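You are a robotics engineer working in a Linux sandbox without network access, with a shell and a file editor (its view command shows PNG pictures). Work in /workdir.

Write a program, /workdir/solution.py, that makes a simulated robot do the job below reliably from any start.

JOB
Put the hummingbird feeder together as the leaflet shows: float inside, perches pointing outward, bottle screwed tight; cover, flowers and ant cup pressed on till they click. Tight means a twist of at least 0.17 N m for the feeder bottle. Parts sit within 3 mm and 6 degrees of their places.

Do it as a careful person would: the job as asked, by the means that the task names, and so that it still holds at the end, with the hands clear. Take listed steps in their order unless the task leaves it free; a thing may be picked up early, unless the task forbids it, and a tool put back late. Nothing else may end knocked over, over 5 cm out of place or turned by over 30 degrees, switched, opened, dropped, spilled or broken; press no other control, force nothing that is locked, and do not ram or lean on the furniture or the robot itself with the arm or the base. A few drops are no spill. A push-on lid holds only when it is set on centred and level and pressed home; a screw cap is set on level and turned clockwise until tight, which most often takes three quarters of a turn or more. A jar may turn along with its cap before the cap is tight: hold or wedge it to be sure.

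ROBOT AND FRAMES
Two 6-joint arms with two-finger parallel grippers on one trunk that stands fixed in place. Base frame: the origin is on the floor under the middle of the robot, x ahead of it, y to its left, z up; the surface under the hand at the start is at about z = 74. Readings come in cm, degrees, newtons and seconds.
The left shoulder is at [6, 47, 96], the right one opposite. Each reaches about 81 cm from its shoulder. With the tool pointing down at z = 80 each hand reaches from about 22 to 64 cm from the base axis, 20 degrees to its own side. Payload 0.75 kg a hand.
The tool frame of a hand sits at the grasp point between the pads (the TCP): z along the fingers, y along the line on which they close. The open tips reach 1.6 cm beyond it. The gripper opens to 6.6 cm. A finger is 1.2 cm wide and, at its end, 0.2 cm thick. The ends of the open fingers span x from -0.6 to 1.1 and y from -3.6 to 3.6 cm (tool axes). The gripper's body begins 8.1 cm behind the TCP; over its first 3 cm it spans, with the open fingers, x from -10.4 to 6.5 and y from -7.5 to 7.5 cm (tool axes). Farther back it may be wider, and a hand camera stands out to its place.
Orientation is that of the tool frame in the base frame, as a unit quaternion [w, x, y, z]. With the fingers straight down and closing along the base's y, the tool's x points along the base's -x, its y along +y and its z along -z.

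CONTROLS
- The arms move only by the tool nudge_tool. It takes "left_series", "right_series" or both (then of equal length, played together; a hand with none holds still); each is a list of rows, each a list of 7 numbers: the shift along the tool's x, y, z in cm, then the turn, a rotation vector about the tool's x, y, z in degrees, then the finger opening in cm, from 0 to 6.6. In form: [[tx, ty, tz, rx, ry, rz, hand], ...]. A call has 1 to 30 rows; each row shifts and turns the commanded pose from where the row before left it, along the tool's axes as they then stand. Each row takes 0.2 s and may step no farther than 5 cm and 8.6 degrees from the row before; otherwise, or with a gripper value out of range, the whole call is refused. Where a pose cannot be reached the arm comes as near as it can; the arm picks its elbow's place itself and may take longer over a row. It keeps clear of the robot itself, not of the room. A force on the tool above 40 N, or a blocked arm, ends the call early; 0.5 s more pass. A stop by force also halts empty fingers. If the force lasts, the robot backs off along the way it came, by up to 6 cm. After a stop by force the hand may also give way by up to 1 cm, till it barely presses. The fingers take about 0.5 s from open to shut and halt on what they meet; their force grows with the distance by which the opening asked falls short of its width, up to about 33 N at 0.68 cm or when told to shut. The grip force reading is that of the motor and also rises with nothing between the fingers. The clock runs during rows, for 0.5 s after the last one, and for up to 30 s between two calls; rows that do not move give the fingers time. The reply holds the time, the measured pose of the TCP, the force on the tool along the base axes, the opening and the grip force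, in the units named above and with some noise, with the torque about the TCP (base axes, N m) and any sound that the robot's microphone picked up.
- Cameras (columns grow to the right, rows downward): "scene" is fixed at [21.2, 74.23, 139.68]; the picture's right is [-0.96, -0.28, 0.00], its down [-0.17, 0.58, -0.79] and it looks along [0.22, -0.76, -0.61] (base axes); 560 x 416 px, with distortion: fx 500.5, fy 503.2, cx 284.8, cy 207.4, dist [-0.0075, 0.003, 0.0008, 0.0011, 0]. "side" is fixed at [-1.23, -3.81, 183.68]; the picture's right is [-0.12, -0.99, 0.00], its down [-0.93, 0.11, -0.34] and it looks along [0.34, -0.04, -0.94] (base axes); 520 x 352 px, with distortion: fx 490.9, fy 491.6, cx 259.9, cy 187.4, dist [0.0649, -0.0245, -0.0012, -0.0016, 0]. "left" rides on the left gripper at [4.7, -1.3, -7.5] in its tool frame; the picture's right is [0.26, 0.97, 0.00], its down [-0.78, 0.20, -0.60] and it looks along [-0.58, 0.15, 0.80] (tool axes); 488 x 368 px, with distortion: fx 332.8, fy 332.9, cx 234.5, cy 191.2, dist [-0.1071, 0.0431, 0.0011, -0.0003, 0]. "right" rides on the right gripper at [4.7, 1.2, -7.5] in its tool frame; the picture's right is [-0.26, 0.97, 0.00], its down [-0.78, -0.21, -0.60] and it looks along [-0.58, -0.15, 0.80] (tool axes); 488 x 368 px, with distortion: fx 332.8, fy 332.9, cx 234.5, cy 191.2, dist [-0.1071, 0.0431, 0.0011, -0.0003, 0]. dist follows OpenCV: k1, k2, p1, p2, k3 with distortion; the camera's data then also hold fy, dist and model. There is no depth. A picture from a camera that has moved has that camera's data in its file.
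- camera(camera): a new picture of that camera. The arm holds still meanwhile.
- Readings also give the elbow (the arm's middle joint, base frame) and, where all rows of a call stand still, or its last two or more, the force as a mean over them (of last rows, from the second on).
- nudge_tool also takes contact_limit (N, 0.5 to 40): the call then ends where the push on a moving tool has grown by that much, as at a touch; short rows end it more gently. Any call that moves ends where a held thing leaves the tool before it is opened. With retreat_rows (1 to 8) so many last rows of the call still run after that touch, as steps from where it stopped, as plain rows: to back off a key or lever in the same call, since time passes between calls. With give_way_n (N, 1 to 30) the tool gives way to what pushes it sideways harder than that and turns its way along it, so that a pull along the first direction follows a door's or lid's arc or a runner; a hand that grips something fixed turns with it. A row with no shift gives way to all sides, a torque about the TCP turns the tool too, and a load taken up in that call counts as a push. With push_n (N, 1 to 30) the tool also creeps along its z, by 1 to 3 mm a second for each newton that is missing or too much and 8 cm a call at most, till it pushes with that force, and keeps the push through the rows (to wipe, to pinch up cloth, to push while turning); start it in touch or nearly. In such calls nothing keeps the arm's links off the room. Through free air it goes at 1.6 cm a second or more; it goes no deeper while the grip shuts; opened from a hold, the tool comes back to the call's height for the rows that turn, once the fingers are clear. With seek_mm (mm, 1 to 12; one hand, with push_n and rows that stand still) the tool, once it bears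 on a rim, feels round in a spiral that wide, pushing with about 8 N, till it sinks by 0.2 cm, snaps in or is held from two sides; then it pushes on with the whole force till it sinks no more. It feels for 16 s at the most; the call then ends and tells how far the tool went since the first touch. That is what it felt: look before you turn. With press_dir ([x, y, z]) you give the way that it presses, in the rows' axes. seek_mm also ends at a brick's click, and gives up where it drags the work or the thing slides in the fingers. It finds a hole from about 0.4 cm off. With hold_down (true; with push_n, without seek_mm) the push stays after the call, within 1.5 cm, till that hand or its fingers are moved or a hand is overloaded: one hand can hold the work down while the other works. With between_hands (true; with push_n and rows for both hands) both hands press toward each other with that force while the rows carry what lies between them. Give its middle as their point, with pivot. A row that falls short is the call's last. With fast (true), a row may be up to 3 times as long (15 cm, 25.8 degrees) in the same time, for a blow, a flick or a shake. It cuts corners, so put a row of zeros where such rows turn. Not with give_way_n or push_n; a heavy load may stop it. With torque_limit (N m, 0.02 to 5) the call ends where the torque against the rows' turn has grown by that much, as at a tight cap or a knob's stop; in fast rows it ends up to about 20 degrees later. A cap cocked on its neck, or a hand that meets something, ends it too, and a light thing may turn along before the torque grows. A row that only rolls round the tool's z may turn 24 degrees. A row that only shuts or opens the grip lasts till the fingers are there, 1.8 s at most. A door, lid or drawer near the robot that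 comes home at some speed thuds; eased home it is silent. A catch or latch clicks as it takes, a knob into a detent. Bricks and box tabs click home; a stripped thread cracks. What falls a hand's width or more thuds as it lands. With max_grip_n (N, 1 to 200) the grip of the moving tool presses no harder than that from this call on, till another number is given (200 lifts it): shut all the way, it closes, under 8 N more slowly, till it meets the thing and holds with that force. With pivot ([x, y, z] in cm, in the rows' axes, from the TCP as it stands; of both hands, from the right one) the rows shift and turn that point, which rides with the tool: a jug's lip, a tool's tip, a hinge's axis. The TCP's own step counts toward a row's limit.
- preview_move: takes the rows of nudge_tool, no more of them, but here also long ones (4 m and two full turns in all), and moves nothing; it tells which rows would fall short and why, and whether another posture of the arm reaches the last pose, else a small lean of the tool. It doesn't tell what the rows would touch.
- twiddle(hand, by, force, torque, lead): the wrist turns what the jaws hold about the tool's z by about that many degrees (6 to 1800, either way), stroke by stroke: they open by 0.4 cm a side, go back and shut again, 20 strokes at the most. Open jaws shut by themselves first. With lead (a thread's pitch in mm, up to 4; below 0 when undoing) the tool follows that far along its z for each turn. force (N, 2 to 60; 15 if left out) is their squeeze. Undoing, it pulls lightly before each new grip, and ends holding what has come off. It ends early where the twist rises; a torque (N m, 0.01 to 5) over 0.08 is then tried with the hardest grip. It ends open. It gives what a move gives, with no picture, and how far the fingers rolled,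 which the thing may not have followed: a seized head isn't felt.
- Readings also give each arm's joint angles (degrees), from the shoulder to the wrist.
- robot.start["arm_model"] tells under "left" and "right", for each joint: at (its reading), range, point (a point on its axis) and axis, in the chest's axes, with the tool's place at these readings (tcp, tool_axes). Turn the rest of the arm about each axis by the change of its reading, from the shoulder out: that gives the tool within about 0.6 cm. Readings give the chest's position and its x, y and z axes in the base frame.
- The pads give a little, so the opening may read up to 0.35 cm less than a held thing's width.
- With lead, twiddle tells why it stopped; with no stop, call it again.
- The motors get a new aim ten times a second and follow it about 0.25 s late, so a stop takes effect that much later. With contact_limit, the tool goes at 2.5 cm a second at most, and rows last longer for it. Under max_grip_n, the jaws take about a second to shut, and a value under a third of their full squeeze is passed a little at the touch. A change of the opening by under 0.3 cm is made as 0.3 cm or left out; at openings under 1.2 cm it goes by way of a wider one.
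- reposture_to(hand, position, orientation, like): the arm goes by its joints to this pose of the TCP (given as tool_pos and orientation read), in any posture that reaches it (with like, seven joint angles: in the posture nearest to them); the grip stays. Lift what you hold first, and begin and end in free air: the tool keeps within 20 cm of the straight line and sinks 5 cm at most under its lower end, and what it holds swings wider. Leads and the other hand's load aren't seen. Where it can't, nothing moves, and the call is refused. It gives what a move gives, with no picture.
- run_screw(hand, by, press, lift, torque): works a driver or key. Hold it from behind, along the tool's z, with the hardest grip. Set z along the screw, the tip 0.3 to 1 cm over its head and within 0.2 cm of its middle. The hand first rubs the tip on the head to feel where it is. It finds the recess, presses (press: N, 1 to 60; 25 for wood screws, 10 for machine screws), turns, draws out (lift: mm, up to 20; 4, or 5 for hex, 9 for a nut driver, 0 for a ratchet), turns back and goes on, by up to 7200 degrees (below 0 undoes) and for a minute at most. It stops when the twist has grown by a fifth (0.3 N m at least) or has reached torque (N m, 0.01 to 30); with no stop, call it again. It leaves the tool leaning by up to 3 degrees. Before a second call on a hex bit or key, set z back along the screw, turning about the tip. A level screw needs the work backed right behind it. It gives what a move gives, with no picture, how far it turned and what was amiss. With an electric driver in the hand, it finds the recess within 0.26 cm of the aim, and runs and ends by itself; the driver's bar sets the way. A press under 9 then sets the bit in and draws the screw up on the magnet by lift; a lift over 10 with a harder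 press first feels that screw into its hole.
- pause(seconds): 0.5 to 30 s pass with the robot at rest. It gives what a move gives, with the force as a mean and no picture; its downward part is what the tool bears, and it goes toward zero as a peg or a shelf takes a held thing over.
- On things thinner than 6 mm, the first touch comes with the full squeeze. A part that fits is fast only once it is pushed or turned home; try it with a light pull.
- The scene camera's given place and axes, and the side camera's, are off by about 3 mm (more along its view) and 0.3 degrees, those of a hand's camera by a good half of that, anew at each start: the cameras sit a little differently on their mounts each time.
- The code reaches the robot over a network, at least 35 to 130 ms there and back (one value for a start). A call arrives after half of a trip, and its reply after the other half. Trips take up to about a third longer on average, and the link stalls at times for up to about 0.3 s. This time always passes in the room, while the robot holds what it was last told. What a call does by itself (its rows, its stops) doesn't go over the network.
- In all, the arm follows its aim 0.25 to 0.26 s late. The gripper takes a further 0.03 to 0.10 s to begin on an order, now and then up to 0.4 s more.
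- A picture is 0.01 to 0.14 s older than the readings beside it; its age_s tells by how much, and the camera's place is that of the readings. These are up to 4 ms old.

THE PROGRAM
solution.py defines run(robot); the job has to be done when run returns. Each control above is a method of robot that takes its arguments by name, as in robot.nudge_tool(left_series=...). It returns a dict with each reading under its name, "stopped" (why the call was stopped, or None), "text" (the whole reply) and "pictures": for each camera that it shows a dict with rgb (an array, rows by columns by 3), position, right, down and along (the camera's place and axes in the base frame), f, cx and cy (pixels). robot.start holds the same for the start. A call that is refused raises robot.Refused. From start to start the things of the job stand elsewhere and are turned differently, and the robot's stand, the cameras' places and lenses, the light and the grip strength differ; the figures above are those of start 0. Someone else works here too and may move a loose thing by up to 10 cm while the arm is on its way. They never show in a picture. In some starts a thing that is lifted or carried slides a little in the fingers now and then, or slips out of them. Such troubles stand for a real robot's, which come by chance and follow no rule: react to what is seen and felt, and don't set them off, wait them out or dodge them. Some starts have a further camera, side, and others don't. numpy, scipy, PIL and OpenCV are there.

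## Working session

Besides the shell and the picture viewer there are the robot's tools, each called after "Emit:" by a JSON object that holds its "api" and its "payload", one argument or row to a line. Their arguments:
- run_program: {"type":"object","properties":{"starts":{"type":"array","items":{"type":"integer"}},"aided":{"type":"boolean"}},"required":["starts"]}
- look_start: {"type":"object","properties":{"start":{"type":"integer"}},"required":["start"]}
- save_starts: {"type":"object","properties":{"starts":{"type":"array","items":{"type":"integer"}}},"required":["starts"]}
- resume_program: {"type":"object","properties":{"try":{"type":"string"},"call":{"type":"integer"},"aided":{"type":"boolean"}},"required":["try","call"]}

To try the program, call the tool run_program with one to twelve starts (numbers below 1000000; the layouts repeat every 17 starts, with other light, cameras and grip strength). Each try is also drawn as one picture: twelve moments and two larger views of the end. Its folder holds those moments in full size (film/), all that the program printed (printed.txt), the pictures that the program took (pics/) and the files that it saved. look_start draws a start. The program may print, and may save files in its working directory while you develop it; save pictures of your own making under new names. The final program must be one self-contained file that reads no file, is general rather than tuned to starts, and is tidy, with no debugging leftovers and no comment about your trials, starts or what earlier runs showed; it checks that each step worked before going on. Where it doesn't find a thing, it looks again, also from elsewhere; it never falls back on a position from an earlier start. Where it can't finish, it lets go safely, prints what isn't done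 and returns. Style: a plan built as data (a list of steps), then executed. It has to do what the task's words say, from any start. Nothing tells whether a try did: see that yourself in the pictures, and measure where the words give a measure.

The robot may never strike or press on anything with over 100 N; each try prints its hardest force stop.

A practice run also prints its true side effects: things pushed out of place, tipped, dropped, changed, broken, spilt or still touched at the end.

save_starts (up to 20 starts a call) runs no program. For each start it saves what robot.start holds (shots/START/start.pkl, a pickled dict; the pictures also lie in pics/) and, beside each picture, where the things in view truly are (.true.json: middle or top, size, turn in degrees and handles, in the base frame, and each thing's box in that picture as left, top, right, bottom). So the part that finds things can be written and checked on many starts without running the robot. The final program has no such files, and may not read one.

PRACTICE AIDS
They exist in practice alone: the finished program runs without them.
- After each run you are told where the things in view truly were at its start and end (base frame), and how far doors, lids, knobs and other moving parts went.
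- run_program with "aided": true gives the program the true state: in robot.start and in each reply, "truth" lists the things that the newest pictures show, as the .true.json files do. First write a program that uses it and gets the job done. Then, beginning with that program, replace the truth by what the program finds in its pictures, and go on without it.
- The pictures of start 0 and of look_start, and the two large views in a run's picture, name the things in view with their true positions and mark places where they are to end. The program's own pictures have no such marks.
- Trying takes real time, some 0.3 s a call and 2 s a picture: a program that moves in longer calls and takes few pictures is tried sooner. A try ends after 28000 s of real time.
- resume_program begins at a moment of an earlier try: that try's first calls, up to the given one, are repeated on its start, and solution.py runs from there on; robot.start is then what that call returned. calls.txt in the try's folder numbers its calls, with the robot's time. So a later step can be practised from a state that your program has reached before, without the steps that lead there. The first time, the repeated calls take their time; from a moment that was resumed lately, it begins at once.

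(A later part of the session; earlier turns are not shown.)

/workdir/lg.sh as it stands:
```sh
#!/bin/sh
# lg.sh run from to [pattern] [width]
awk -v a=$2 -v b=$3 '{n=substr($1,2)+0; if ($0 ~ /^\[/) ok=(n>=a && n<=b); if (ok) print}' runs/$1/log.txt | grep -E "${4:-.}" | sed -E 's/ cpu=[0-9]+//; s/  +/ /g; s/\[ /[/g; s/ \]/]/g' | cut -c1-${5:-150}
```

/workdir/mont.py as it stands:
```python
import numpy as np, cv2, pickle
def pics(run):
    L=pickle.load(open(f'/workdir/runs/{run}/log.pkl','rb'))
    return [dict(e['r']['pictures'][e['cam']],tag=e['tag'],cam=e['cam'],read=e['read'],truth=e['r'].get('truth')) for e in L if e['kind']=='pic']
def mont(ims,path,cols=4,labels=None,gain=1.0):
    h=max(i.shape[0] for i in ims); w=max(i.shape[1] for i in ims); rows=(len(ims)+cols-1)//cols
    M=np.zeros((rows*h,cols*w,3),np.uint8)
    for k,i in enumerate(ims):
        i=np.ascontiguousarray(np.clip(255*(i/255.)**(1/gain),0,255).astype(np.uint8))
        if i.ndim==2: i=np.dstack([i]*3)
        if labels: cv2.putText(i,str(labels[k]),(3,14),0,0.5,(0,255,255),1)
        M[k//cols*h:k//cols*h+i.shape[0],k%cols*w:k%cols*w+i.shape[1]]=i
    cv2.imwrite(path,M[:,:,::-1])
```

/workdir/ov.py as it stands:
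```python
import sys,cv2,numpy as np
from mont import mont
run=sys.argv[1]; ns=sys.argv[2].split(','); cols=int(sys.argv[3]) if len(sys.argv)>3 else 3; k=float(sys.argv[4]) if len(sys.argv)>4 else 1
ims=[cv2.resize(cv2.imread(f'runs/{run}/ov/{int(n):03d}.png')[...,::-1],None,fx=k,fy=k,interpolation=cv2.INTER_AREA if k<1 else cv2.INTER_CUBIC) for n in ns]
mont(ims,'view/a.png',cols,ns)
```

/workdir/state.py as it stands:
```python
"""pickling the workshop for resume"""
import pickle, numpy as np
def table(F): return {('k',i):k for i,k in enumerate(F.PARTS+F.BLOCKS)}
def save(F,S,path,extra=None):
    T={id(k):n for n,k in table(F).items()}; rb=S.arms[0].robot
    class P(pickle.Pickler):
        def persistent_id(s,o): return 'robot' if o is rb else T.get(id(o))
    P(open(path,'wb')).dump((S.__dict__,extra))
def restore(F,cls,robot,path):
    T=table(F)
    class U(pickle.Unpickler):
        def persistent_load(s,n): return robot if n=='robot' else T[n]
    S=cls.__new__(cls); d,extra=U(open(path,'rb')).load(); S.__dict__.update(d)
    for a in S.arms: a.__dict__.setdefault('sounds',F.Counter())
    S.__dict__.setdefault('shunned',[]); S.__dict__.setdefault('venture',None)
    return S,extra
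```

```bash
cd /workdir; grep -H PRINT runs/046_*/log.txt | cut -c1-200; ./lg.sh 046_start185 200 330 "STEP|MOVE|PRINT|SINK|locate|measure|sits|send|grip" 230
```

```text
runs/046_start175/log.txt:[157 t=227 cpu=24] PRINT   the left arm was stopped: stopped in row 4 (left hand): the held thing left the tool; the commanded pose is now the measured one
runs/046_start175/log.txt:[296 t=392 cpu=43] PRINT   the left arm was stopped: stopped in row 12 (left hand): the held thing left the tool; the commanded pose is now the measured one
runs/046_start180/log.txt:[553 t=610 cpu=40] PRINT   the flower does not go home
runs/046_start185/log.txt:[307 t=426 cpu=56] PRINT   no hand can bring the flower to its place
runs/046_start185/log.txt:[311 t=440 cpu=66] PRINT   no hand can bring the flower to its place
runs/046_start185/log.txt:[315 t=454 cpu=76] PRINT   no hand can bring the flower to its place
runs/046_start185/log.txt:[319 t=470 cpu=86] PRINT   no hand can bring the flower to its place
[202 t=302] measure_held flower 0.92/86 [-0. 0.02 0.03 0.41 -0.16 0.1] ERR [-0.1 -0.1 0.1] tilt 0/0
[202 t=302] locate feeder 0.841378627889326 [-0.03 -0.02 -0.03 -0.1 -0.09 -0.07] score 0.84 share 0.72 pts 273 ERR [-0.1 0. 0.] tilt 0/0
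[212 t=311] SINK 0.89 snapped 0 0.19,-0.16,1.25/1,-0,1 0.13,-0.13,0.92/-1,1,3 0.19,-0.17,0.90/-1,2,11 0.20,-0.17,0.89/-3,2,15 0.18,-0.16,0.89/-2,2,6
[219 t=317] SINK 0.94 snapped 0 -0.01,0.00,0.93/0,0,11 -0.02,0.00,0.94/-2,2,7 -0.01,-0.00,0.94/-1,1,8 -0.10,0.06,0.94/-1,2,1
[231 t=328] SINK 0.06 snapped 1 0.07,0.01,1.20/-3,2,1 0.01,0.04,0.88/-2,2,1 0.16,-0.07,0.79/-2,4,4 0.15,-0.10,0.29/-0,-0,1 0.06,0.00,0.18/-1,0,4 0.07,-0.01,0.17/-2,2,8 0.08,-0.02,0.17/-2,2,8 0.12,-0.06,0.16/-2,2,11 0.09,-0.00,0.06
[234 t=332] STEP 5 press flower 2 on
[234 t=332] MOVE next_move 0.1 flower left w 2.48 tilts 0 0 from [33.64 36.58 75.23] up [-0. 0. 1.] to [40.3 5.55 76.2] 
[236 t=338] locate flower 0.9819203864090607 [-0.01 0.06 -0.18 0.11 0.81 -1.45] score 0.98 share 0.99 pts 94 ERR [0.1 -0.1 -0.1] tilt 1/0
[239 t=340] locate flower 0.9731571091530646 [-0. -0. -0.02 -0.09 0.35 -0.01] score 0.97 share 0.97 pts 201 ERR [0.1 -0.1 -0.2] tilt 1/0
[241 t=343] grip left 2.31 [0.1 -0.7 1.6] 32.6
[243 t=344] measure_held flower 0.90/77 [0.03 -0.05 0.09 0.13 -0.62 -0.38] ERR [0.1 0. -0.1] tilt 1/1
[245 t=349] measure_held flower 0.94/82 [0.03 0.17 0.11 -1. 0.2 0.35] ERR [-0.2 -0. 0.] tilt 3/3
[245 t=349] locate feeder 0.9504965862706574 [0.12 -0.26 0.02 0.12 -0.15 -0.36] score 0.95 share 0.92 pts 289 ERR [-0.1 -0. 0.] tilt 0/0
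[248 t=351] measure_held flower 0.94/81 [0.03 -0.02 0. 0.13 0.27 -0.04] ERR [-0.2 -0. 0.] tilt 0/1
[248 t=351] locate feeder 0.8882348786099759 [0.02 -0.02 -0.04 -0.03 0.05 -0.06] score 0.89 share 0.81 pts 251 ERR [-0. -0. 0.] tilt 0/0
[265 t=367] SINK 0.07 snapped 1 0.11,-0.17,1.25/2,0,1 0.11,-0.18,1.22/2,-1,-0 -0.08,0.08,0.84/-1,1,1 0.03,-0.03,0.70/0,0,0 0.06,0.02,0.55/0,0,1 0.02,-0.07,0.36/-1,0,-0 0.08,-0.09,0.21/0,1,2 0.08,-0.09,0.20/-0,0,5 0.10,-0.10,0.19/-
[268 t=371] STEP 6 press flower 3 on
[268 t=371] MOVE next_move 0.1 flower left w 2.48 tilts 0 0 from [49.3 43.87 75.23] up [-0. 0. 1.] to [35.86 9.32 76.17] 
[270 t=377] locate flower 0.944650015417823 [-0.01 0.05 -0.19 -0.36 -0.67 2.24] score 0.94 share 0.93 pts 87 ERR [-0. 0. -0.2] tilt 1/0
[273 t=379] locate flower 0.9399712892247807 [0.01 0. -0.01 -0.25 -0.54 -0.18] score 0.94 share 0.91 pts 188 ERR [-0. 0. -0.2] tilt 1/0
[276 t=382] grip left 2.31 [0.3 -0.6 0.7] 33.1
[278 t=384] measure_held flower 0.83/77 [-0.12 -0.12 0.1 1.11 -0.53 -0.43] ERR [0. 0. -0.1] tilt 1/1
[280 t=389] measure_held flower 0.82/76 [-0.07 0. 0.09 0.25 -1.3 0.01] ERR [-0. -0.1 0.] tilt 5/4
[280 t=389] locate feeder 0.9528047288555275 [-0.04 0.02 0.05 -0.05 0.11 0.4] score 0.95 share 0.94 pts 310 ERR [-0.1 -0. 0.1] tilt 0/0
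[283 t=391] measure_held flower 0.87/81 [-0.02 0.02 0.03 0.1 -0.07 0.41] ERR [-0. -0. -0.] tilt 0/2
[283 t=391] locate feeder 0.9026290900079014 [-0. 0.01 -0.01 0.07 -0.18 0.08] score 0.90 share 0.85 pts 306 ERR [-0.1 -0. 0.] tilt 0/0
[299 t=406] SINK -0.26 snapped 1 -0.01,-0.05,1.03/-0,0,-0 0.10,-0.09,0.86/0,-0,1 0.11,-0.12,0.81/-0,1,2 0.05,-0.04,0.60/1,-1,2 -0.07,0.09,0.13/-2,1,1 0.08,-0.03,-0.12/-1,2,4 0.14,-0.08,-0.14/-3,3,6 0.17,-0.09,-0.16/-3,6,14 0.17,-0
[302 t=410] STEP 7 press flower 4 on
[302 t=410] MOVE next_move inf
[302 t=410] MOVE next_move inf
[302 t=410] MOVE next_move inf
[302 t=410] MOVE next_move inf
[302 t=410] MOVE next_move inf
[302 t=410] MOVE clearing inf
[305 t=423] locate flower 0.6298320550119016 [-0. -0.03 -0.05 -0.33 0.07 -0.43] score 0.63 share 0.72 pts 55 ERR [0. -0.1 -0.1] tilt 67/68
[307 t=426] locate flower 0.6949144838141601 [0.01 0.01 -0.07 -0.61 0.07 -0.2] score 0.69 share 0.73 pts 118 ERR [0. -0.1 -0.2] tilt 66/68
[307 t=426] MOVE better_site inf
[307 t=426] PRINT no hand can bring the flower to its place
[307 t=426] MOVE next_move inf
[307 t=426] MOVE next_move inf
[307 t=426] MOVE next_move inf
[307 t=426] MOVE next_move inf
[307 t=426] MOVE next_move inf
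[307 t=426] MOVE clearing inf
[309 t=438] locate flower 0.768313492063492 [0.05 -0.03 -0.04 0.18 -0.16 -1.48] score 0.77 share 0.80 pts 68 ERR [0.1 -0.1 -0.3] tilt 67/68
[311 t=440] locate flower 0.6738965715275436 [-0.01 0.02 0.03 0.23 0.36 0.57] score 0.67 share 0.71 pts 116 ERR [0.1 -0.1 -0.2] tilt 67/68
[311 t=440] MOVE better_site inf
[311 t=440] PRINT no hand can bring the flower to its place
[311 t=440] MOVE next_move inf
[311 t=440] MOVE next_move inf
[311 t=440] MOVE next_move inf
[311 t=440] MOVE next_move inf
[311 t=440] MOVE next_move inf
[311 t=440] MOVE clearing inf
[313 t=451] locate flower 0.6646194049852586 [0.03 0.01 -0.04 -0.22 -0.05 0.21] score 0.66 share 0.71 pts 60 ERR [0.1 -0.1 -0.3] tilt 66/68
[315 t=454] locate flower 0.7221049799230037 [-0.08 -0.03 0.03 -0.78 0.6 0.13] score 0.72 share 0.72 pts 126 ERR [0. -0.1 -0.2] tilt 65/68
[315 t=454] MOVE better_site inf
[315 t=454] PRINT no hand can bring the flower to its place
[315 t=454] MOVE next_move inf
[315 t=454] MOVE next_move inf
[315 t=454] MOVE next_move inf
[315 t=454] MOVE next_move inf
[315 t=454] MOVE next_move inf
[315 t=454] MOVE clearing inf
[317 t=465] locate flower 0.752733083399914 [0. -0.01 -0.02 -0.08 -0.16 -0.97] score 0.75 share 0.75 pts 80 ERR [0. -0.1 -0.2] tilt 65/68
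[319 t=470] locate flower 0.7209470729989984 [-0.01 0.04 0.13 2.13 -1.3 0.69] score 0.72 share 0.70 pts 125 ERR [0. -0.1 -0.2] tilt 68/68
[319 t=470] MOVE better_site inf
[319 t=470] PRINT no hand can bring the flower to its place
```

```bash
cd /workdir && cat src/60_scene.py src/70_planner.py
```

```text
# ---------------------------------------------------------------- knowing where things are

FEEDER_MARKS = lathe((8.5, 1), (6, 2.6), sides=12)
SLIDES = twisted(shift(PAD), grid((-0.8, -0.4, 0, 0.4, 0.8), [0], (-0.4, 0, 0.4, 0.8), [0], (-30, -12, 0, 12, 30), [0])) @ shift(-PAD)
LONG_SLIDES = shift(grid((-1, 0, 1), [0], (0, 0.7, 1.4)))


def marks_of(thing):
    """A few points spread over a thing."""
    points = thing.kind.looks.points
    return apply(thing.pose, points[::1 + len(points) // 40])


class Scene(Room):
    """The room together with the ways of finding things in it and of keeping track of them."""

    def __init__(self, robot):
        super().__init__(robot)
        self.table = np.array([[18, -80], [90, 80]])
        self.leaflet = fixture('leaflet', (0, 1), (-1, 1), (0, 1), shift([200, 0, 0]))
        self.feeder = self.cover_seat = None

    def all_of(self, kind):
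        return [thing for thing in self.things if thing.kind is kind]

    def mounted(self, kind):
        return [thing for thing in self.all_of(kind) if thing.holder is self.feeder]

    def loose(self, kind):
        return [thing for thing in self.all_of(kind) if thing.holder is None]

    def empty_seats(self, joint):
        """For each seat that is still empty, the poses in which a part may sit in it."""
        seats = self.cover_seat @ joint.seats if joint.on_cover else joint.seats
        return [self.feeder.pose @ seat @ about_z(joint.spins) for seat in seats
                if all(norm(origin(seat) - origin(part.place)) > 1 for part in self.mounted(joint.kind))]

    def tall_things(self, beside):
        return [bottle for bottle in self.all_of(BOTTLE) if not bottle.is_on(beside)]

    def on_table_top(self, spot):
        behind = apply(inv(self.leaflet.pose), spot)[0]
        return (spot[:2] > self.table[0]).all() and (spot[:2] < self.table[1]).all() and (behind[0] < 0 or abs(behind[1]) > 21)

    def caps_base(self, thing):
        """Whether this is the cover and lies loosely on the base, which looks much like it."""
        return thing.kind is COVER and thing.holder is None and norm((thing.centre - self.feeder.centre)[:2]) < 3

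    def sight(self, view, thing):
        """A view with the pixels that tell nothing about this thing: what is before it or of its colour."""
        eye = origin(view.camera)

        def hides(other):
            if other is thing or other.kind in BLOCKS or other is self.feeder and self.caps_base(thing):
                return False
            if other.kind.colour == thing.kind.colour or (other.kind.colour, thing.kind.colour) == ('red', 'pink'):
                return True
            if thing.is_on(other) or thing.is_on(view.arm):
                return False
            if other is self.feeder and (thing.lost or norm((thing.centre - other.centre)[:2]) < 8):
                return False
            return other.is_on(thing) or norm(other.centre - eye) < norm(thing.centre - eye)

        return view, view.hiding(filter(hides, self.things))

    def spotted(self, kind, views, known, spread=RESTING):
        """Matches of a kind to whatever the known things leave unexplained in the views, the surest first."""
        matches = []
        for view in views:
            hidden = view.hiding([thing for thing in known if thing.kind not in BLOCKS] + [self.leaflet], 5)
            for blob in candidates(view, kind, hidden, self.on_table_top):
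                match = recognise([(view, hidden)], kind, blob, spread)
                if match.score > 0.5:
                    match.score *= min(1, 0.55 + 0.5 * in_sight(view, kind, match.pose, hidden))
                    matches.append(match)
        return sorted(matches, key=lambda match: -match.score)

    def discover(self, kind, views):
        """Adds the parts of a kind that are still missing and that the views show."""
        for match in self.spotted(kind, views, self.things):
            thing = Thing(kind, match.pose)
            apart = all(other.distance(thing.centre[None]) > 0.4 * kind.looks.radius
                        for other in self.things if other.kind not in BLOCKS)
            if match.score > 0.45 and apart and len(self.all_of(kind)) < kind.count:
                thing.lost = match.score < 0.65 or thing.lies_oddly
                self.things.append(thing)

    # the first look round

    def sweep(self, arm, aside):
        """Pictures of an arm's half of the table from above."""
        side, views = arm.side, []
        near = [shift([24, (y + aside) * side, 99]) @ turn(Y, 14) for y in (58, 41, 23, 5)]
        far = [shift([42, (y + aside) * side, 100]) @ turn(Z, -side * yaw) @ turn(Y, -4)
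               for y, yaw in ((8, 8), (25, 0), (41, 0), (58, 0))]
        self.use(arm)
        arm.grip(OPEN)
        for pose in near + far:
            self.go(arm, arm.solve(pose @ DOWN))
            views.append(self.photograph(arm))
        return views

    def calibrate(self):
        """Looks at the base in many postures, which shows how the arms differ from their readings."""
        calibration, base = Calibration(self.arms), self.feeder
        for arm in self.arms[::-1]:
            self.use(arm)
            postures, used = [], 0
            while used < 8 and len(postures) < 13:
                postures.append(self.viewpoint(arm, apply(base.pose, FEEDER_MARKS), (23, 34), postures, slant=50))
                self.go(arm, postures[-1])
                view = self.photograph(arm)
                match = self.search(base, [(view, view.blocked)], LOOSE, LOOSE)
                if match.score > 0.7 and match.points > 100:
                    change = twist_to(base.pose, match.pose)
                    if not calibration.stays or norm(change[[0, 1, 5]] / [1, 1, 6]) > (1 if used > 1 else 5):
                        calibration.begin_stay(match.pose)
                    calibration.add(view, match)
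                    base.pose, used = calibration.stays[-1], used + 1
            if used < 5:
                raise Trouble(f'the {arm.hand} camera does not see the base')

    def survey(self):
        """Calibrates both arms and finds the furniture and all parts."""
        self.things, self.feeder, views = [], None, []
        self.furniture[2:] = [fixture('things', (18, 100), (-100, 100), (0, 88)),
                              fixture('leaflet', (0, 30), (-100, 100), (0, 31), shift([48, 0, TABLE]) @ turn(Y, 29.7))]
        for aside in (0, 8, 4):
            for arm in self.arms:
                views += self.sweep(arm, aside)
                remove_cast(arm, [view for view in views if view.arm is arm])
            if self.feeder is None:
                match = best_of(self.spotted(BASE, views, [], LOOSE))
                if match.score < 0.7:
                    continue
                self.feeder = Thing(BASE, on_table(BASE, levelled(match.pose)))
                self.things.append(self.feeder)
                self.calibrate()
                self.table = np.array(find_table(views))
                self.leaflet = find_leaflet(views, self.table[1, 0])
            for kind in PARTS[1:]:
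                self.discover(kind, views)
            if all(len(self.all_of(kind)) == kind.count for kind in PARTS):
                break
        if self.feeder is None:
            raise Trouble('the base is nowhere to be seen')
        self.things += find_blocks(views, self.things, self.on_table_top)
        (_, right), (far, left) = self.table
        self.furniture[2:] = [self.leaflet, fixture('wall', (far, 200), (-200, 200), (0, 200)),
                              fixture('ledge', (far - 7, 200), (-200, 200), (96, 200)),
                              fixture('neighbour', (0, 200), (-200, right), (0, 92)),
                              fixture('neighbour', (0, 200), (left, 200), (0, 92))]

    # looking again

    def feeder_stands_flat(self):
        pose = self.feeder.pose
        return abs(pose[2, 3] - TABLE) < 0.8 and angle_between(axis_of(pose), Z) < 4

    def blobs_near(self, thing, sight, reach=16):
        view, hidden = sight
        return candidates(view, thing.kind, hidden, lambda spot: norm((spot - thing.centre)[:2]) < reach and self.on_table_top(spot))

    def is_borne(self, thing, pose):
        """Whether a thing in this pose would have anything to lie on."""
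        return self.room_for(apply(pose, thing.kind.bulk.points)[None], self.obstacles(thing))[0] < 2

    def search(self, thing, sights, near, anew):
        """The best match of a thing close to where it was or, failing that, in its neighbourhood."""
        kind = thing.kind
        match = refine(sights, kind, thing.pose, near)
        if match.score < 0.8 or thing.lost and thing is not self.feeder:
            blobs_near = self.blobs_near(thing, sights[-1])
            other = best_of(recognise(sights, kind, blob, anew) for blob in blobs_near)
            if max(match.score, other.score) < 0.75 and len(sights) > 1:
                turns = ANY_TURN if kind in (PERCH, FLOWER, FLOAT) else None
                odd = [recognise(sights, kind, blob, LOOSE, turns) for blob in blobs_near]
                odd = best_of(match for match in odd if match.score and self.is_borne(thing, match.pose))
                other = odd if odd.score > other.score + 0.05 else other
            match = other if other.score > match.score + 0.03 else match
        match.pose = spun_like(kind, match.pose, thing.pose)
        return match

    def locate(self, thing, views):
        """Updates a thing's pose from pictures; returns how well they show it there, or 0 if they do not."""
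        level = thing is self.feeder and self.feeder_stands_flat()
        if level:
            thing.pose = on_table(BASE, levelled(thing.pose))
        match = self.search(thing, [self.sight(view, thing) for view in views], LEVEL if level else KNOWN, RESTING)
        if match.score < (0.72 if self.caps_base(thing) else 0.55) or match.points < (50 if thing is self.feeder else 25):
            return 0
        thing.pose = match.pose
        return match.score

    def inspect(self, arm, thing):
        """Looks at a thing from near, and if it is gone, round about from higher up; one that is not found is forgotten."""
        self.use(arm)
        if not self.load(arm):
            self.open_if_free(arm, OPEN)
        size, expected, postures, views, there = thing.kind.looks.radius, thing.centre, [], [], True
        for attempt in range(8):
            points, distances = marks_of(thing), (13 + size, 18 + size)
            if not there:
                points, distances = thing.centre + lathe((5, 0), (11, 0), sides=12), (27, 36)
            postures.append(self.viewpoint(arm, points, distances, postures, 35, self.tall_things(thing)))
            self.go(arm, postures[-1])
            views = views[-1:] + [self.photograph(arm)]
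            there = self.locate(thing, views)
            plain = there > 0.75 and thing.kind is not PERCH and not thing.lies_oddly and norm(thing.centre - expected) < 1.5
            if there and len(views) > 1 or plain and not attempt:
                thing.lost = False
                return
            if not there:
                sight = self.sight(views[-1], thing)
                there = len(views) > 1 and self.locate(thing, views[-1:]) or self.blobs_near(thing, sight, 3)
                views = views if there or self.blobs_near(thing, sight) else []
        if thing is self.feeder:
            raise Trouble(f'the {thing.kind.name} is not where it was')
        self.things.remove(thing)

    def measure_held(self, view, thing):
        """Fits the part between the fingers: as it was or, if that suits the picture badly, as it may have slid."""
        kind, tool, (_, hidden) = thing.kind, view.arm.pose, self.sight(view, thing)
        match = fit([(view, hidden)], kind, thing.pose, HELD, (8, 5, 3, 2), tool[:3, :3], worth=25)
        if match.share < 0.85:
            poses = tool @ SLIDES @ thing.place
            overlaps = [overlap(view.covered(pose, kind.solids), view.coloured(kind.colour), hidden) for pose in poses]
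            starts = (*poses[np.argsort(overlaps)[-2:]], *tool @ LONG_SLIDES @ thing.place)
            slid = max((fit([(view, hidden)], kind, pose, SLID, (14, 9, 5, 3, 2), tool[:3, :3], worth=50) for pose in starts),
                       key=lambda slid: slid.share * (slid.points > 1.1 * match.points))
            if slid.share > max(match.share + 0.15, 0.6 * kind.clarity) and slid.points > 1.1 * match.points:
                match = slid
        if match.share > 0.35 and match.points >= 15:
            thing.pose = match.pose
        return match

    def sits(self, view, thing):
        """Whether a picture shows a part in the place where it has been put; None if that place is hidden."""
        view, hidden = self.sight(view, thing)
        if in_sight(view, thing.kind, thing.pose, hidden) > 0.3:
            match = refine([(view, hidden)], thing.kind, thing.pose, SEATED)
            return match.share > 0.75 or match.share > 0.6 and match.score > 0.55
# ---------------------------------------------------------------- choosing arm, grasp and goal

HOVER = 5.0
OVER_BOTTLE = 19.0
WRIST_SWEEP = 16.0
RELAY_COST = 4.0


@cache
def grasps(kind):
    """All poses of the tool on a part in which the fingers fit round it, and the grip of each."""
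    poses, grips = [], []
    for grip in kind.grips:
        across = unit(np.cross(Z + 1e-6 * Y, grip.axes))
        frames = np.array([pose_from([x, y, np.cross(x, y)], grip.centre) for x, y in zip(across, grip.axes)])
        tools = frames[:, None, None] @ turn(Y, np.arange(-180, 180, grip.step))[:, None] @ about_z(2) @ shift(grip.depth * Z - PAD)
        tools = tools.reshape(-1, 4, 4)
        for gap in (grip.width + 0.4, grip.gap):
            hand = np.vstack([finger(gap, side, z) for side in (-1, 1) for z in np.arange(1.6, -6, -0.3)] + [HAND_BODY])
            tools = tools[kind.bulk.distance(apply(tools, hand)).min(1) > 0.02]
        poses += list(tools)
        grips += [grip] * len(tools)
    return np.array(poses), grips


@dataclass
class Goals:
    """The poses in which a thing may end, the height from which it is lowered and the force that presses it home."""
    poses: np.ndarray
    lift: float
    force: float = 0

    @classmethod
    def of(cls, joint, poses):
        return cls(poses, joint.depth + 2.3, joint.force)


@dataclass
class Move:
    """One carry: an arm takes a thing with a grasp and brings it to a goal, a seat or a spot on the table.

    A part that is let go over the table comes to `rest` in a pose of its own.
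    """
    cost: float
    arm: Arm = None
    thing: Thing = None
    grasp: np.ndarray = None
    grip: Grip = None
    goal: np.ndarray = None
    rest: np.ndarray = None
    source: np.ndarray = None


class Planner(Scene):
    """Weighs up the ways of bringing a part somewhere; poses of the tool that have led to trouble are `shunned`."""

    def __init__(self, robot):
        super().__init__(robot)
        self.shunned = []

    @staticmethod
    def strain(arm, tools):
        """How awkward these poses of the tool are: far from upright or near the ends of the joints' travel."""
        tilt = angle_between(axis_of(tools), -Z)
        cost = np.full(tilt.shape, np.inf)
        cost[tilt < 62] = (tilt[tilt < 62] / 28) ** 2 + 2 * near_ends(arm.solve(tools[tilt < 62]), [10, 12, 25, 40, 15, 25])
        return cost

    def effort(self, arm, tools, grips, lift, obstacles):
        """The cost of having the tool in these poses, with room to come and go, to shut and to lift the part."""
        cost, mounted = self.strain(arm, tools), [thing for thing in obstacles if thing.holder is self.feeder]
        for pose in self.shunned:
            cost += 4 * (norm(origin(tools) - origin(pose)) < 2) * (np.sum(tools[..., :3, :3] * pose[:3, :3], (-2, -1)) > 2.9)
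        for grip in set(grips):
            chosen = np.isfinite(cost) & [other is grip for other in grips]
            _, first, same = np.unique(np.int32(np.round(tools[chosen][:, :3].reshape(-1, 12) * 50 + 0.123)), axis=0,
                                       return_index=True, return_inverse=True)
            poses, room, risk = tools[chosen][first], np.ones(len(first)), 0
            checks = [(way, grip.gap, obstacles, 0) for way in
                      (poses, poses @ shift(-2 * Z), poses @ shift(-HOVER * Z), shift(lift * Z) @ poses)]
            for way, gap, things, margin in checks + [(poses, grip.width, mounted, 0.24)] * bool(mounted):
                postures = arm.solve(way)
                risk = np.maximum(risk, 8 * near_ends(postures, [4, 5, 14, 10, 5, 8]))
                room[np.isinf(risk)] = 0
                for part in np.array_split(np.flatnonzero(room > 0.1), 1 + len(poses) // 200):
                    room[part] = np.minimum(room[part], self.clearance(arm, postures[part], gap, things) - margin)
            cost[chosen] += np.where(room > 0.1, 2 * (1 - room) ** 2 + risk, np.inf)[same.ravel()]
        return cost

    def fetching(self, arm, thing):
        """The cost of each grasp on a thing where it lies."""
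        poses, grips = grasps(thing.kind)
        others = [other for other in self.obstacles(arm) if other is not thing]
        return self.effort(arm, thing.pose @ poses, grips, 3, others) + [grip.cost for grip in grips]

    def seating(self, arm, thing, goals, chosen):
        """The cost of each goal with each chosen grasp; a part is best pointed toward the camera and pressed from above."""
        poses, grips = grasps(thing.kind)
        tools = goals.poses[:, None] @ poses[chosen]
        unseen = np.maximum(0.2 - origin(inv(poses[chosen]))[:, 0], 0)
        aslant = (goals.force + 5) / 32 * (angle_between(axis_of(tools), -Z) / 30) ** 4
        points = apply(goals.poses, np.vstack([thing.kind.bulk.points, self.load_points(thing)]))
        cramped = self.room_for(points, self.obstacles(thing, arm, self.feeder)[1:]) < 0.4
        cost = self.effort(arm, tools, [grips[k] for k in chosen], goals.lift, self.obstacles(thing, arm))
        return np.where(cramped[:, None], np.inf, cost + unseen + aslant)

    def direct(self, thing, goals):
        """The best single carry of a thing to one of the goals."""
        poses, grips = grasps(thing.kind)
        best = Move(np.inf)
        for arm in self.arms:
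            fetch = np.where([grip.firm for grip in grips], self.fetching(arm, thing), np.inf)
            usable = np.flatnonzero(fetch < min(best.cost, fetch.min() + 6))
            if len(usable):
                cost = fetch[usable] + self.seating(arm, thing, goals, usable)
                goal, index = least(cost)
                if cost.min() < best.cost:
                    best = Move(cost.min(), arm, thing, poses[usable[index]], grips[usable[index]], goals.poses[goal])
        return best

    def free_spots(self, spared, inset, step=2):
        """Spots on the table top and the free room round each."""
        spots = grid(np.arange(max(self.table[0, 0], 20) + inset, self.table[1, 0] - inset, step),
                     np.arange(self.table[0, 1] + inset, self.table[1, 1] - inset, step), [TABLE])
        spots = spots[[self.on_table_top(spot) for spot in spots]]
        room = np.full(len(spots), 99.0)
        for obstacle in self.obstacles(*spared)[2:]:
            hull = cv2.convexHull(np.float32(apply(obstacle.pose, obstacle.kind.bulk.points)[:, :2]))
            room = np.minimum(room, [-cv2.pointPolygonTest(hull, tuple(map(float, spot[:2])), True) for spot in spots])
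        return spots, room

    def places_for(self, thing):
        """Free places on the table: the poses in which to let a thing go, those it comes to rest in, and their cost."""
        kind = thing.kind
        spots, room = self.free_spots([thing], 5 + kind.looks.radius)
        crowded = np.maximum(kind.looks.radius + 6 - room, 0) ** 2 / 8 + np.where(room < kind.looks.radius + 1.5, np.inf, 0)
        crowded += norm(spots - thing.centre) / 60
        reach = np.array([stretch(arm, spots, 48) for arm in self.arms])
        chosen = {index for score in (*reach, reach.sum(0)) for index in spread_out(spots, score + crowded, 2, 5)}
        if not chosen:
            raise Trouble(f'there is no room for the {kind.name}')
        places = [(spots[index], crowded[index], yaw, drop) for index in chosen for yaw in about_z(12) for drop in kind.drops]
        let_go, resting = (on_table(kind, np.array([shift(spot) @ yaw @ drop[k] @ shift(-kind.looks.centre)
                                                    for spot, _, yaw, drop in places])) for k in (0, 1))
        return let_go, resting, np.array([crowd + angle_between(drop[0][2, :3], drop[1][2, :3]) / 40 for _, crowd, _, drop in places])

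    def over_table(self, arm, kind, places):
        """The likely cost of each grasp on a part in each of these free places."""
        poses, grips = grasps(kind)
        hands = np.array([apply(pose, np.vstack([finger(grip.gap, -1, 1.6), finger(grip.gap, 1, 1.6), HAND_BODY]))
                          for pose, grip in zip(poses, grips)])
        levels, same = np.unique(places[:, 2].round(3), axis=0, return_inverse=True)
        lowest = (hands @ levels[:, :3].T + levels[:, 3] - TABLE - np.r_[np.zeros(12), np.full(len(HAND_BODY), 0.6)][:, None]).min(1)
        place, index = np.nonzero(lowest.T[same.ravel()] > 0.15)
        cost = np.full((len(places), len(poses)), np.inf)
        cost[place, index] = self.strain(arm, places[place] @ poses[index]) + 1.5
        return cost

    def relay(self, thing, goals):
        """The best first carry of a series that lays a part down and takes it anew till it can go to a goal.

        Series are first weighed as on a bare table; the best is checked against the obstacles, till one holds.
        """
        poses, grips = grasps(thing.kind)
        *places, penalty = self.places_for(thing)
        firm, seat = np.flatnonzero([grip.firm for grip in grips]), np.full((2, len(grips)), np.inf)
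        for k, arm in enumerate(self.arms):
            seat[k, firm] = self.seating(arm, thing, goals, firm).min(0)
        fetch, extra = np.array([self.fetching(arm, thing) for arm in self.arms]), [grip.cost for grip in grips]
        put, take = costs = np.float32([[self.over_table(arm, thing.kind, each) for arm in self.arms] for each in places])
        checked = set()
        while True:
            held = seat
            for _ in range(3):
                onward = penalty + RELAY_COST + (take + (held + extra)[:, None]).min((0, 2))
                held = np.minimum(seat, (put + onward[:, None]).min(1))
            total = fetch[:, None] + put + onward[:, None]
            if np.isinf(total.min()):
                return Move(np.inf)
            k, place, index = least(total)
            best = Move(total.min(), self.arms[k], thing, poses[index], grips[index], places[0][place], places[1][place])
            series = set()
            for _ in range(3):
                taker, index = least(take[:, place] + held + extra)
                series |= {(0, k, place), (1, taker, place)}
                if seat[taker, index] <= held[taker, index]:
                    break
                k, place = taker, (put[taker, :, index] + onward).argmin()
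            if series <= checked:
                return best
            for stage, k, place in series - checked:
                row, arm = costs[stage, k, place], self.arms[k]
                few = np.flatnonzero(np.isfinite(row))
                row[few] = self.effort(arm, places[stage][place] @ poses[few], [grips[i] for i in few], 3, self.obstacles(thing, arm))
            checked |= series

    def next_move(self, things, goals):
        """A good carry for one of the things: straight to a goal if that is easy enough."""
        best = Move(np.inf)
        for plan, good_enough in ((self.direct, 3), (self.relay, 12)):
            for thing in sorted(things, key=lambda thing: norm(thing.centre - self.feeder.centre)):
                best = min(best, plan(thing, goals), key=lambda move: move.cost)
                if best.cost < good_enough:
                    break
            if best.cost < 8:
                break
        return best

    def clearing(self, things, goals):
        """The carry that lays aside another loose part, if that keeps the hands from these things or their goals."""
        def gap(other):
            return min(other.distance(thing.centre[None])[0] for thing in (*things, self.feeder))

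        for other in sorted((part for kind in PARTS[1:] for part in self.loose(kind) if part not in things), key=gap)[:4]:
            self.things.remove(other)
            freed = self.next_move(things, goals).arm
            self.things.append(other)
            if freed:
                _, resting, cost = self.places_for(other)
                move = self.direct(other, Goals(resting[cost < cost.min() + 1], 3))
                move.rest = move.goal
                return move
        return Move(np.inf)

    def site_cost(self, spots, joints):
        """A rough measure of how hard it is to put on these kinds of part while the feeder stands on the spots."""
        onto, cost = np.array([stretch(arm, spots, 51) for arm in self.arms]), np.zeros(len(spots))
        for part in (part for joint in joints for part in self.loose(joint.kind)):
            fetch = np.array([stretch(arm, part.centre, 55) for arm in self.arms])
            cost += np.minimum((fetch[:, None] + onto).min(0) - fetch.min(), onto.min(0) + 2 * RELAY_COST)
        if BOTTLE_IN_NECK in joints:
            above = shift(spots * [1, 1, 0] + (TABLE + OVER_BOTTLE + 1) * Z) @ DOWN @ about_z(2)[:, None]
            cost += np.min([30 * stretch(arm, spots, 53) + 50 * np.isnan(arm.solve(above)[..., 0]).all(0) for arm in self.arms], 0)
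            cost += 20 * np.maximum(WRIST_SWEEP - self.room_for(origin(above[0])[:, None] + 4 * Z, self.furniture[2:]), 0)
        return cost

    def hindrance(self, site, joints):
        """How much is in the way of the hands at the empty seats while the feeder stands in this pose."""
        home, self.feeder.pose, cost = self.feeder.pose, site, 0
        for joint in joints:
            part, firm = Thing(joint.kind, site), np.flatnonzero([grip.firm for grip in grasps(joint.kind)[1]])
            for poses in self.empty_seats(joint):
                easiest = min(self.seating(arm, part, Goals.of(joint, poses[::3]), firm).min() for arm in self.arms)
                cost += np.clip(easiest - RELAY_COST, 0, 40)
        self.feeder.pose = home
        return cost

    def hems_in(self, joints):
        """Whether a part that is still to come lies close by the feeder where no hand gets at it."""
        near = [part for joint in joints for part in self.loose(joint.kind) if norm(part.centre - self.feeder.centre) < 14]
        return any(all(np.isinf(self.fetching(arm, part)).all() for arm in self.arms) for part in near)

    def better_site(self, joints, later):
        """The carry of the feeder to a place that suits the joints better; its cost is net of that gain.

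        Those that come `later` count only as far as they would spare it a second carry.
        """
        feeder = self.feeder
        spots, room = self.free_spots([feeder], 9, step=1)
        headroom = self.room_for(spots[:, None] + 12 * Z, self.furniture[2:] + self.tall_things(feeder))
        cramped = np.where(room > 9.6, np.square(np.maximum([13 - room, 18 - headroom, 33 - spots[:, 0]], 0)).sum(0) / 4, np.inf)
        spots, cramped = np.vstack([spots, feeder.centre]), np.r_[cramped, 0]
        afterwards = self.site_cost(spots, later)
        cost = self.site_cost(spots, joints) + cramped + np.minimum(afterwards - (afterwards + cramped).min(), 3 * RELAY_COST)
        staying = self.hindrance(feeder.pose, joints) + 80 * self.hems_in(joints) if self.feeder_stands_flat() else 500
        cost = cost[:-1] - cost[-1] - staying
        best = Move(np.inf)
        for index in spread_out(spots, cost, 8, 4):
            if cost[index] < min(best.cost - 1, -RELAY_COST):
                move = self.direct(feeder, Goals(shift(spots[index]) @ about_z(12), 3))
                if move.cost + cost[index] < best.cost:
                    move.cost += cost[index] + self.hindrance(move.goal, joints)
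                    best = min(best, move, key=lambda move: move.cost)
        return best


def least(costs):
    """The indices of the least entry."""
    return np.unravel_index(costs.argmin(), costs.shape)


def near_ends(postures, margins):
    """A cost that grows to 1 for each joint as it crosses its margin to an end of its travel."""
    inside = np.maximum(1 - np.minimum(postures - JOINT_LOW, JOINT_HIGH - postures) / margins, 0)
    return np.nan_to_num(np.square(inside).sum(-1), nan=np.inf, posinf=np.inf)


def distance_from(arm, spots):
    return norm((spots - arm.shoulder)[..., :2])


def stretch(arm, spots, easy):
    """A cost that grows as spots lie farther from an arm's shoulder than is easy, or very close to it."""
    distance = distance_from(arm, spots)
    return (distance - np.clip(distance, 43, easy)) ** 2 / 50


def spread_out(spots, cost, count, apart):
    """The indices of the cheapest few spots that lie well apart."""
    chosen = []
    for index in np.argsort(cost)[:np.isfinite(cost).sum()]:
        if len(chosen) < count and all(norm(spots[index] - spots[other]) >= apart for other in chosen):
            chosen.append(index)
    return chosen
```

```bash
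cd /workdir && cat h4.py rv.py | head -80; ls runs/046_start185/*.pkl; grep -n "found" runs/046_start185/log.txt | cut -c1-600; python ov.py 046_start185 305,307,309,311 2
```

```text
from rv import *
import time
def trouble(run,n): return state.restore(F,Assembler,None,f'runs/{run}/trouble_{n}.pkl')[0]
def goals_for(S,joint):
    return Goals.of(joint,np.concatenate(S.empty_seats(joint)))
tl=lambda T:round(angle_between(axis_of(T),-Z))
def desc(m): return '%.1f '%m.cost+(f'{m.arm.hand} w{m.grip.width} tilts {tl(m.thing.pose@m.grasp)},{tl(m.goal@m.grasp)} to {origin(m.goal)} up {m.goal[2,:3]}' if m.arm else '')
def at(run,n): return state.restore(F,Assembler,None,f'runs/{run}/state_{n}.pkl')[0]
"""views of a run made with exp.full: views_of(run, calls) -> Views with the run's calibration"""
from data import *
import state
def views_of(run,want=lambda n:True):
    ns=sorted(int(f.split('_')[-1][:-4]) for f in glob.glob(f'runs/{run}/state_*.pkl')); S,_=state.restore(F,Assembler,None,f'runs/{run}/state_{[n for n in ns if n>0][0]}.pkl')
    arms={a.hand:a for a in S.arms}; files=sorted(f for f in glob.glob(f'runs/{run}/pics/*.png') if not os.path.basename(f).startswith('000')); i=0; out={}
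    files.sort(key=lambda f:int(os.path.basename(f).split('_')[0]))
    for n,name,k,q,tag in load(run):
        if name=='camera':
            h=k['camera']; f=files[i]; i+=1
            if want(n):
                import copy; a=copy.copy(arms[h]); v=View(a,dict(q['pictures'][h],rgb=cv2.imread(f)[...,::-1])); v.n=n; out[n]=v
        elif 'left_tool_pos' in q:
            for a in arms.values(): a.read(q)
    return out,S
def logged(run,pattern):
    import re
    return sorted({int(l[1:].split()[0]) for l in open(f'runs/{run}/log.txt') if re.search(pattern,l) and l[0]=='['})
runs/046_start185/calls.pkl
runs/046_start185/state_0.pkl
runs/046_start185/state_105.pkl
runs/046_start185/state_136.pkl
runs/046_start185/state_178.pkl
runs/046_start185/state_234.pkl
runs/046_start185/state_268.pkl
runs/046_start185/state_302.pkl
runs/046_start185/trouble_307.pkl
runs/046_start185/trouble_311.pkl
runs/046_start185/trouble_315.pkl
runs/046_start185/trouble_319.pkl
2:[105 t=167 cpu=14] found [('bas', 40.0, 10.0), ('cov', 33.0, 48.0), ('bot', 26.0, 23.0), ('ant', 53.0, -20.0), ('flo', 49.0, 44.0), ('flo', 29.0, 32.0), ('flo', 49.0, 31.0), ('flo', 34.0, 37.0), ('per', 25.0, 10.0), ('per', 23.0, -38.0), ('per', 21.0, -26.0), ('flo', 55.0, 37.0), ('per', 28.0, -31.0), ('blo', 44.0, 34.0), ('blo', 42.0, -11.0), ('blo', 28.0, -18.0)]
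```

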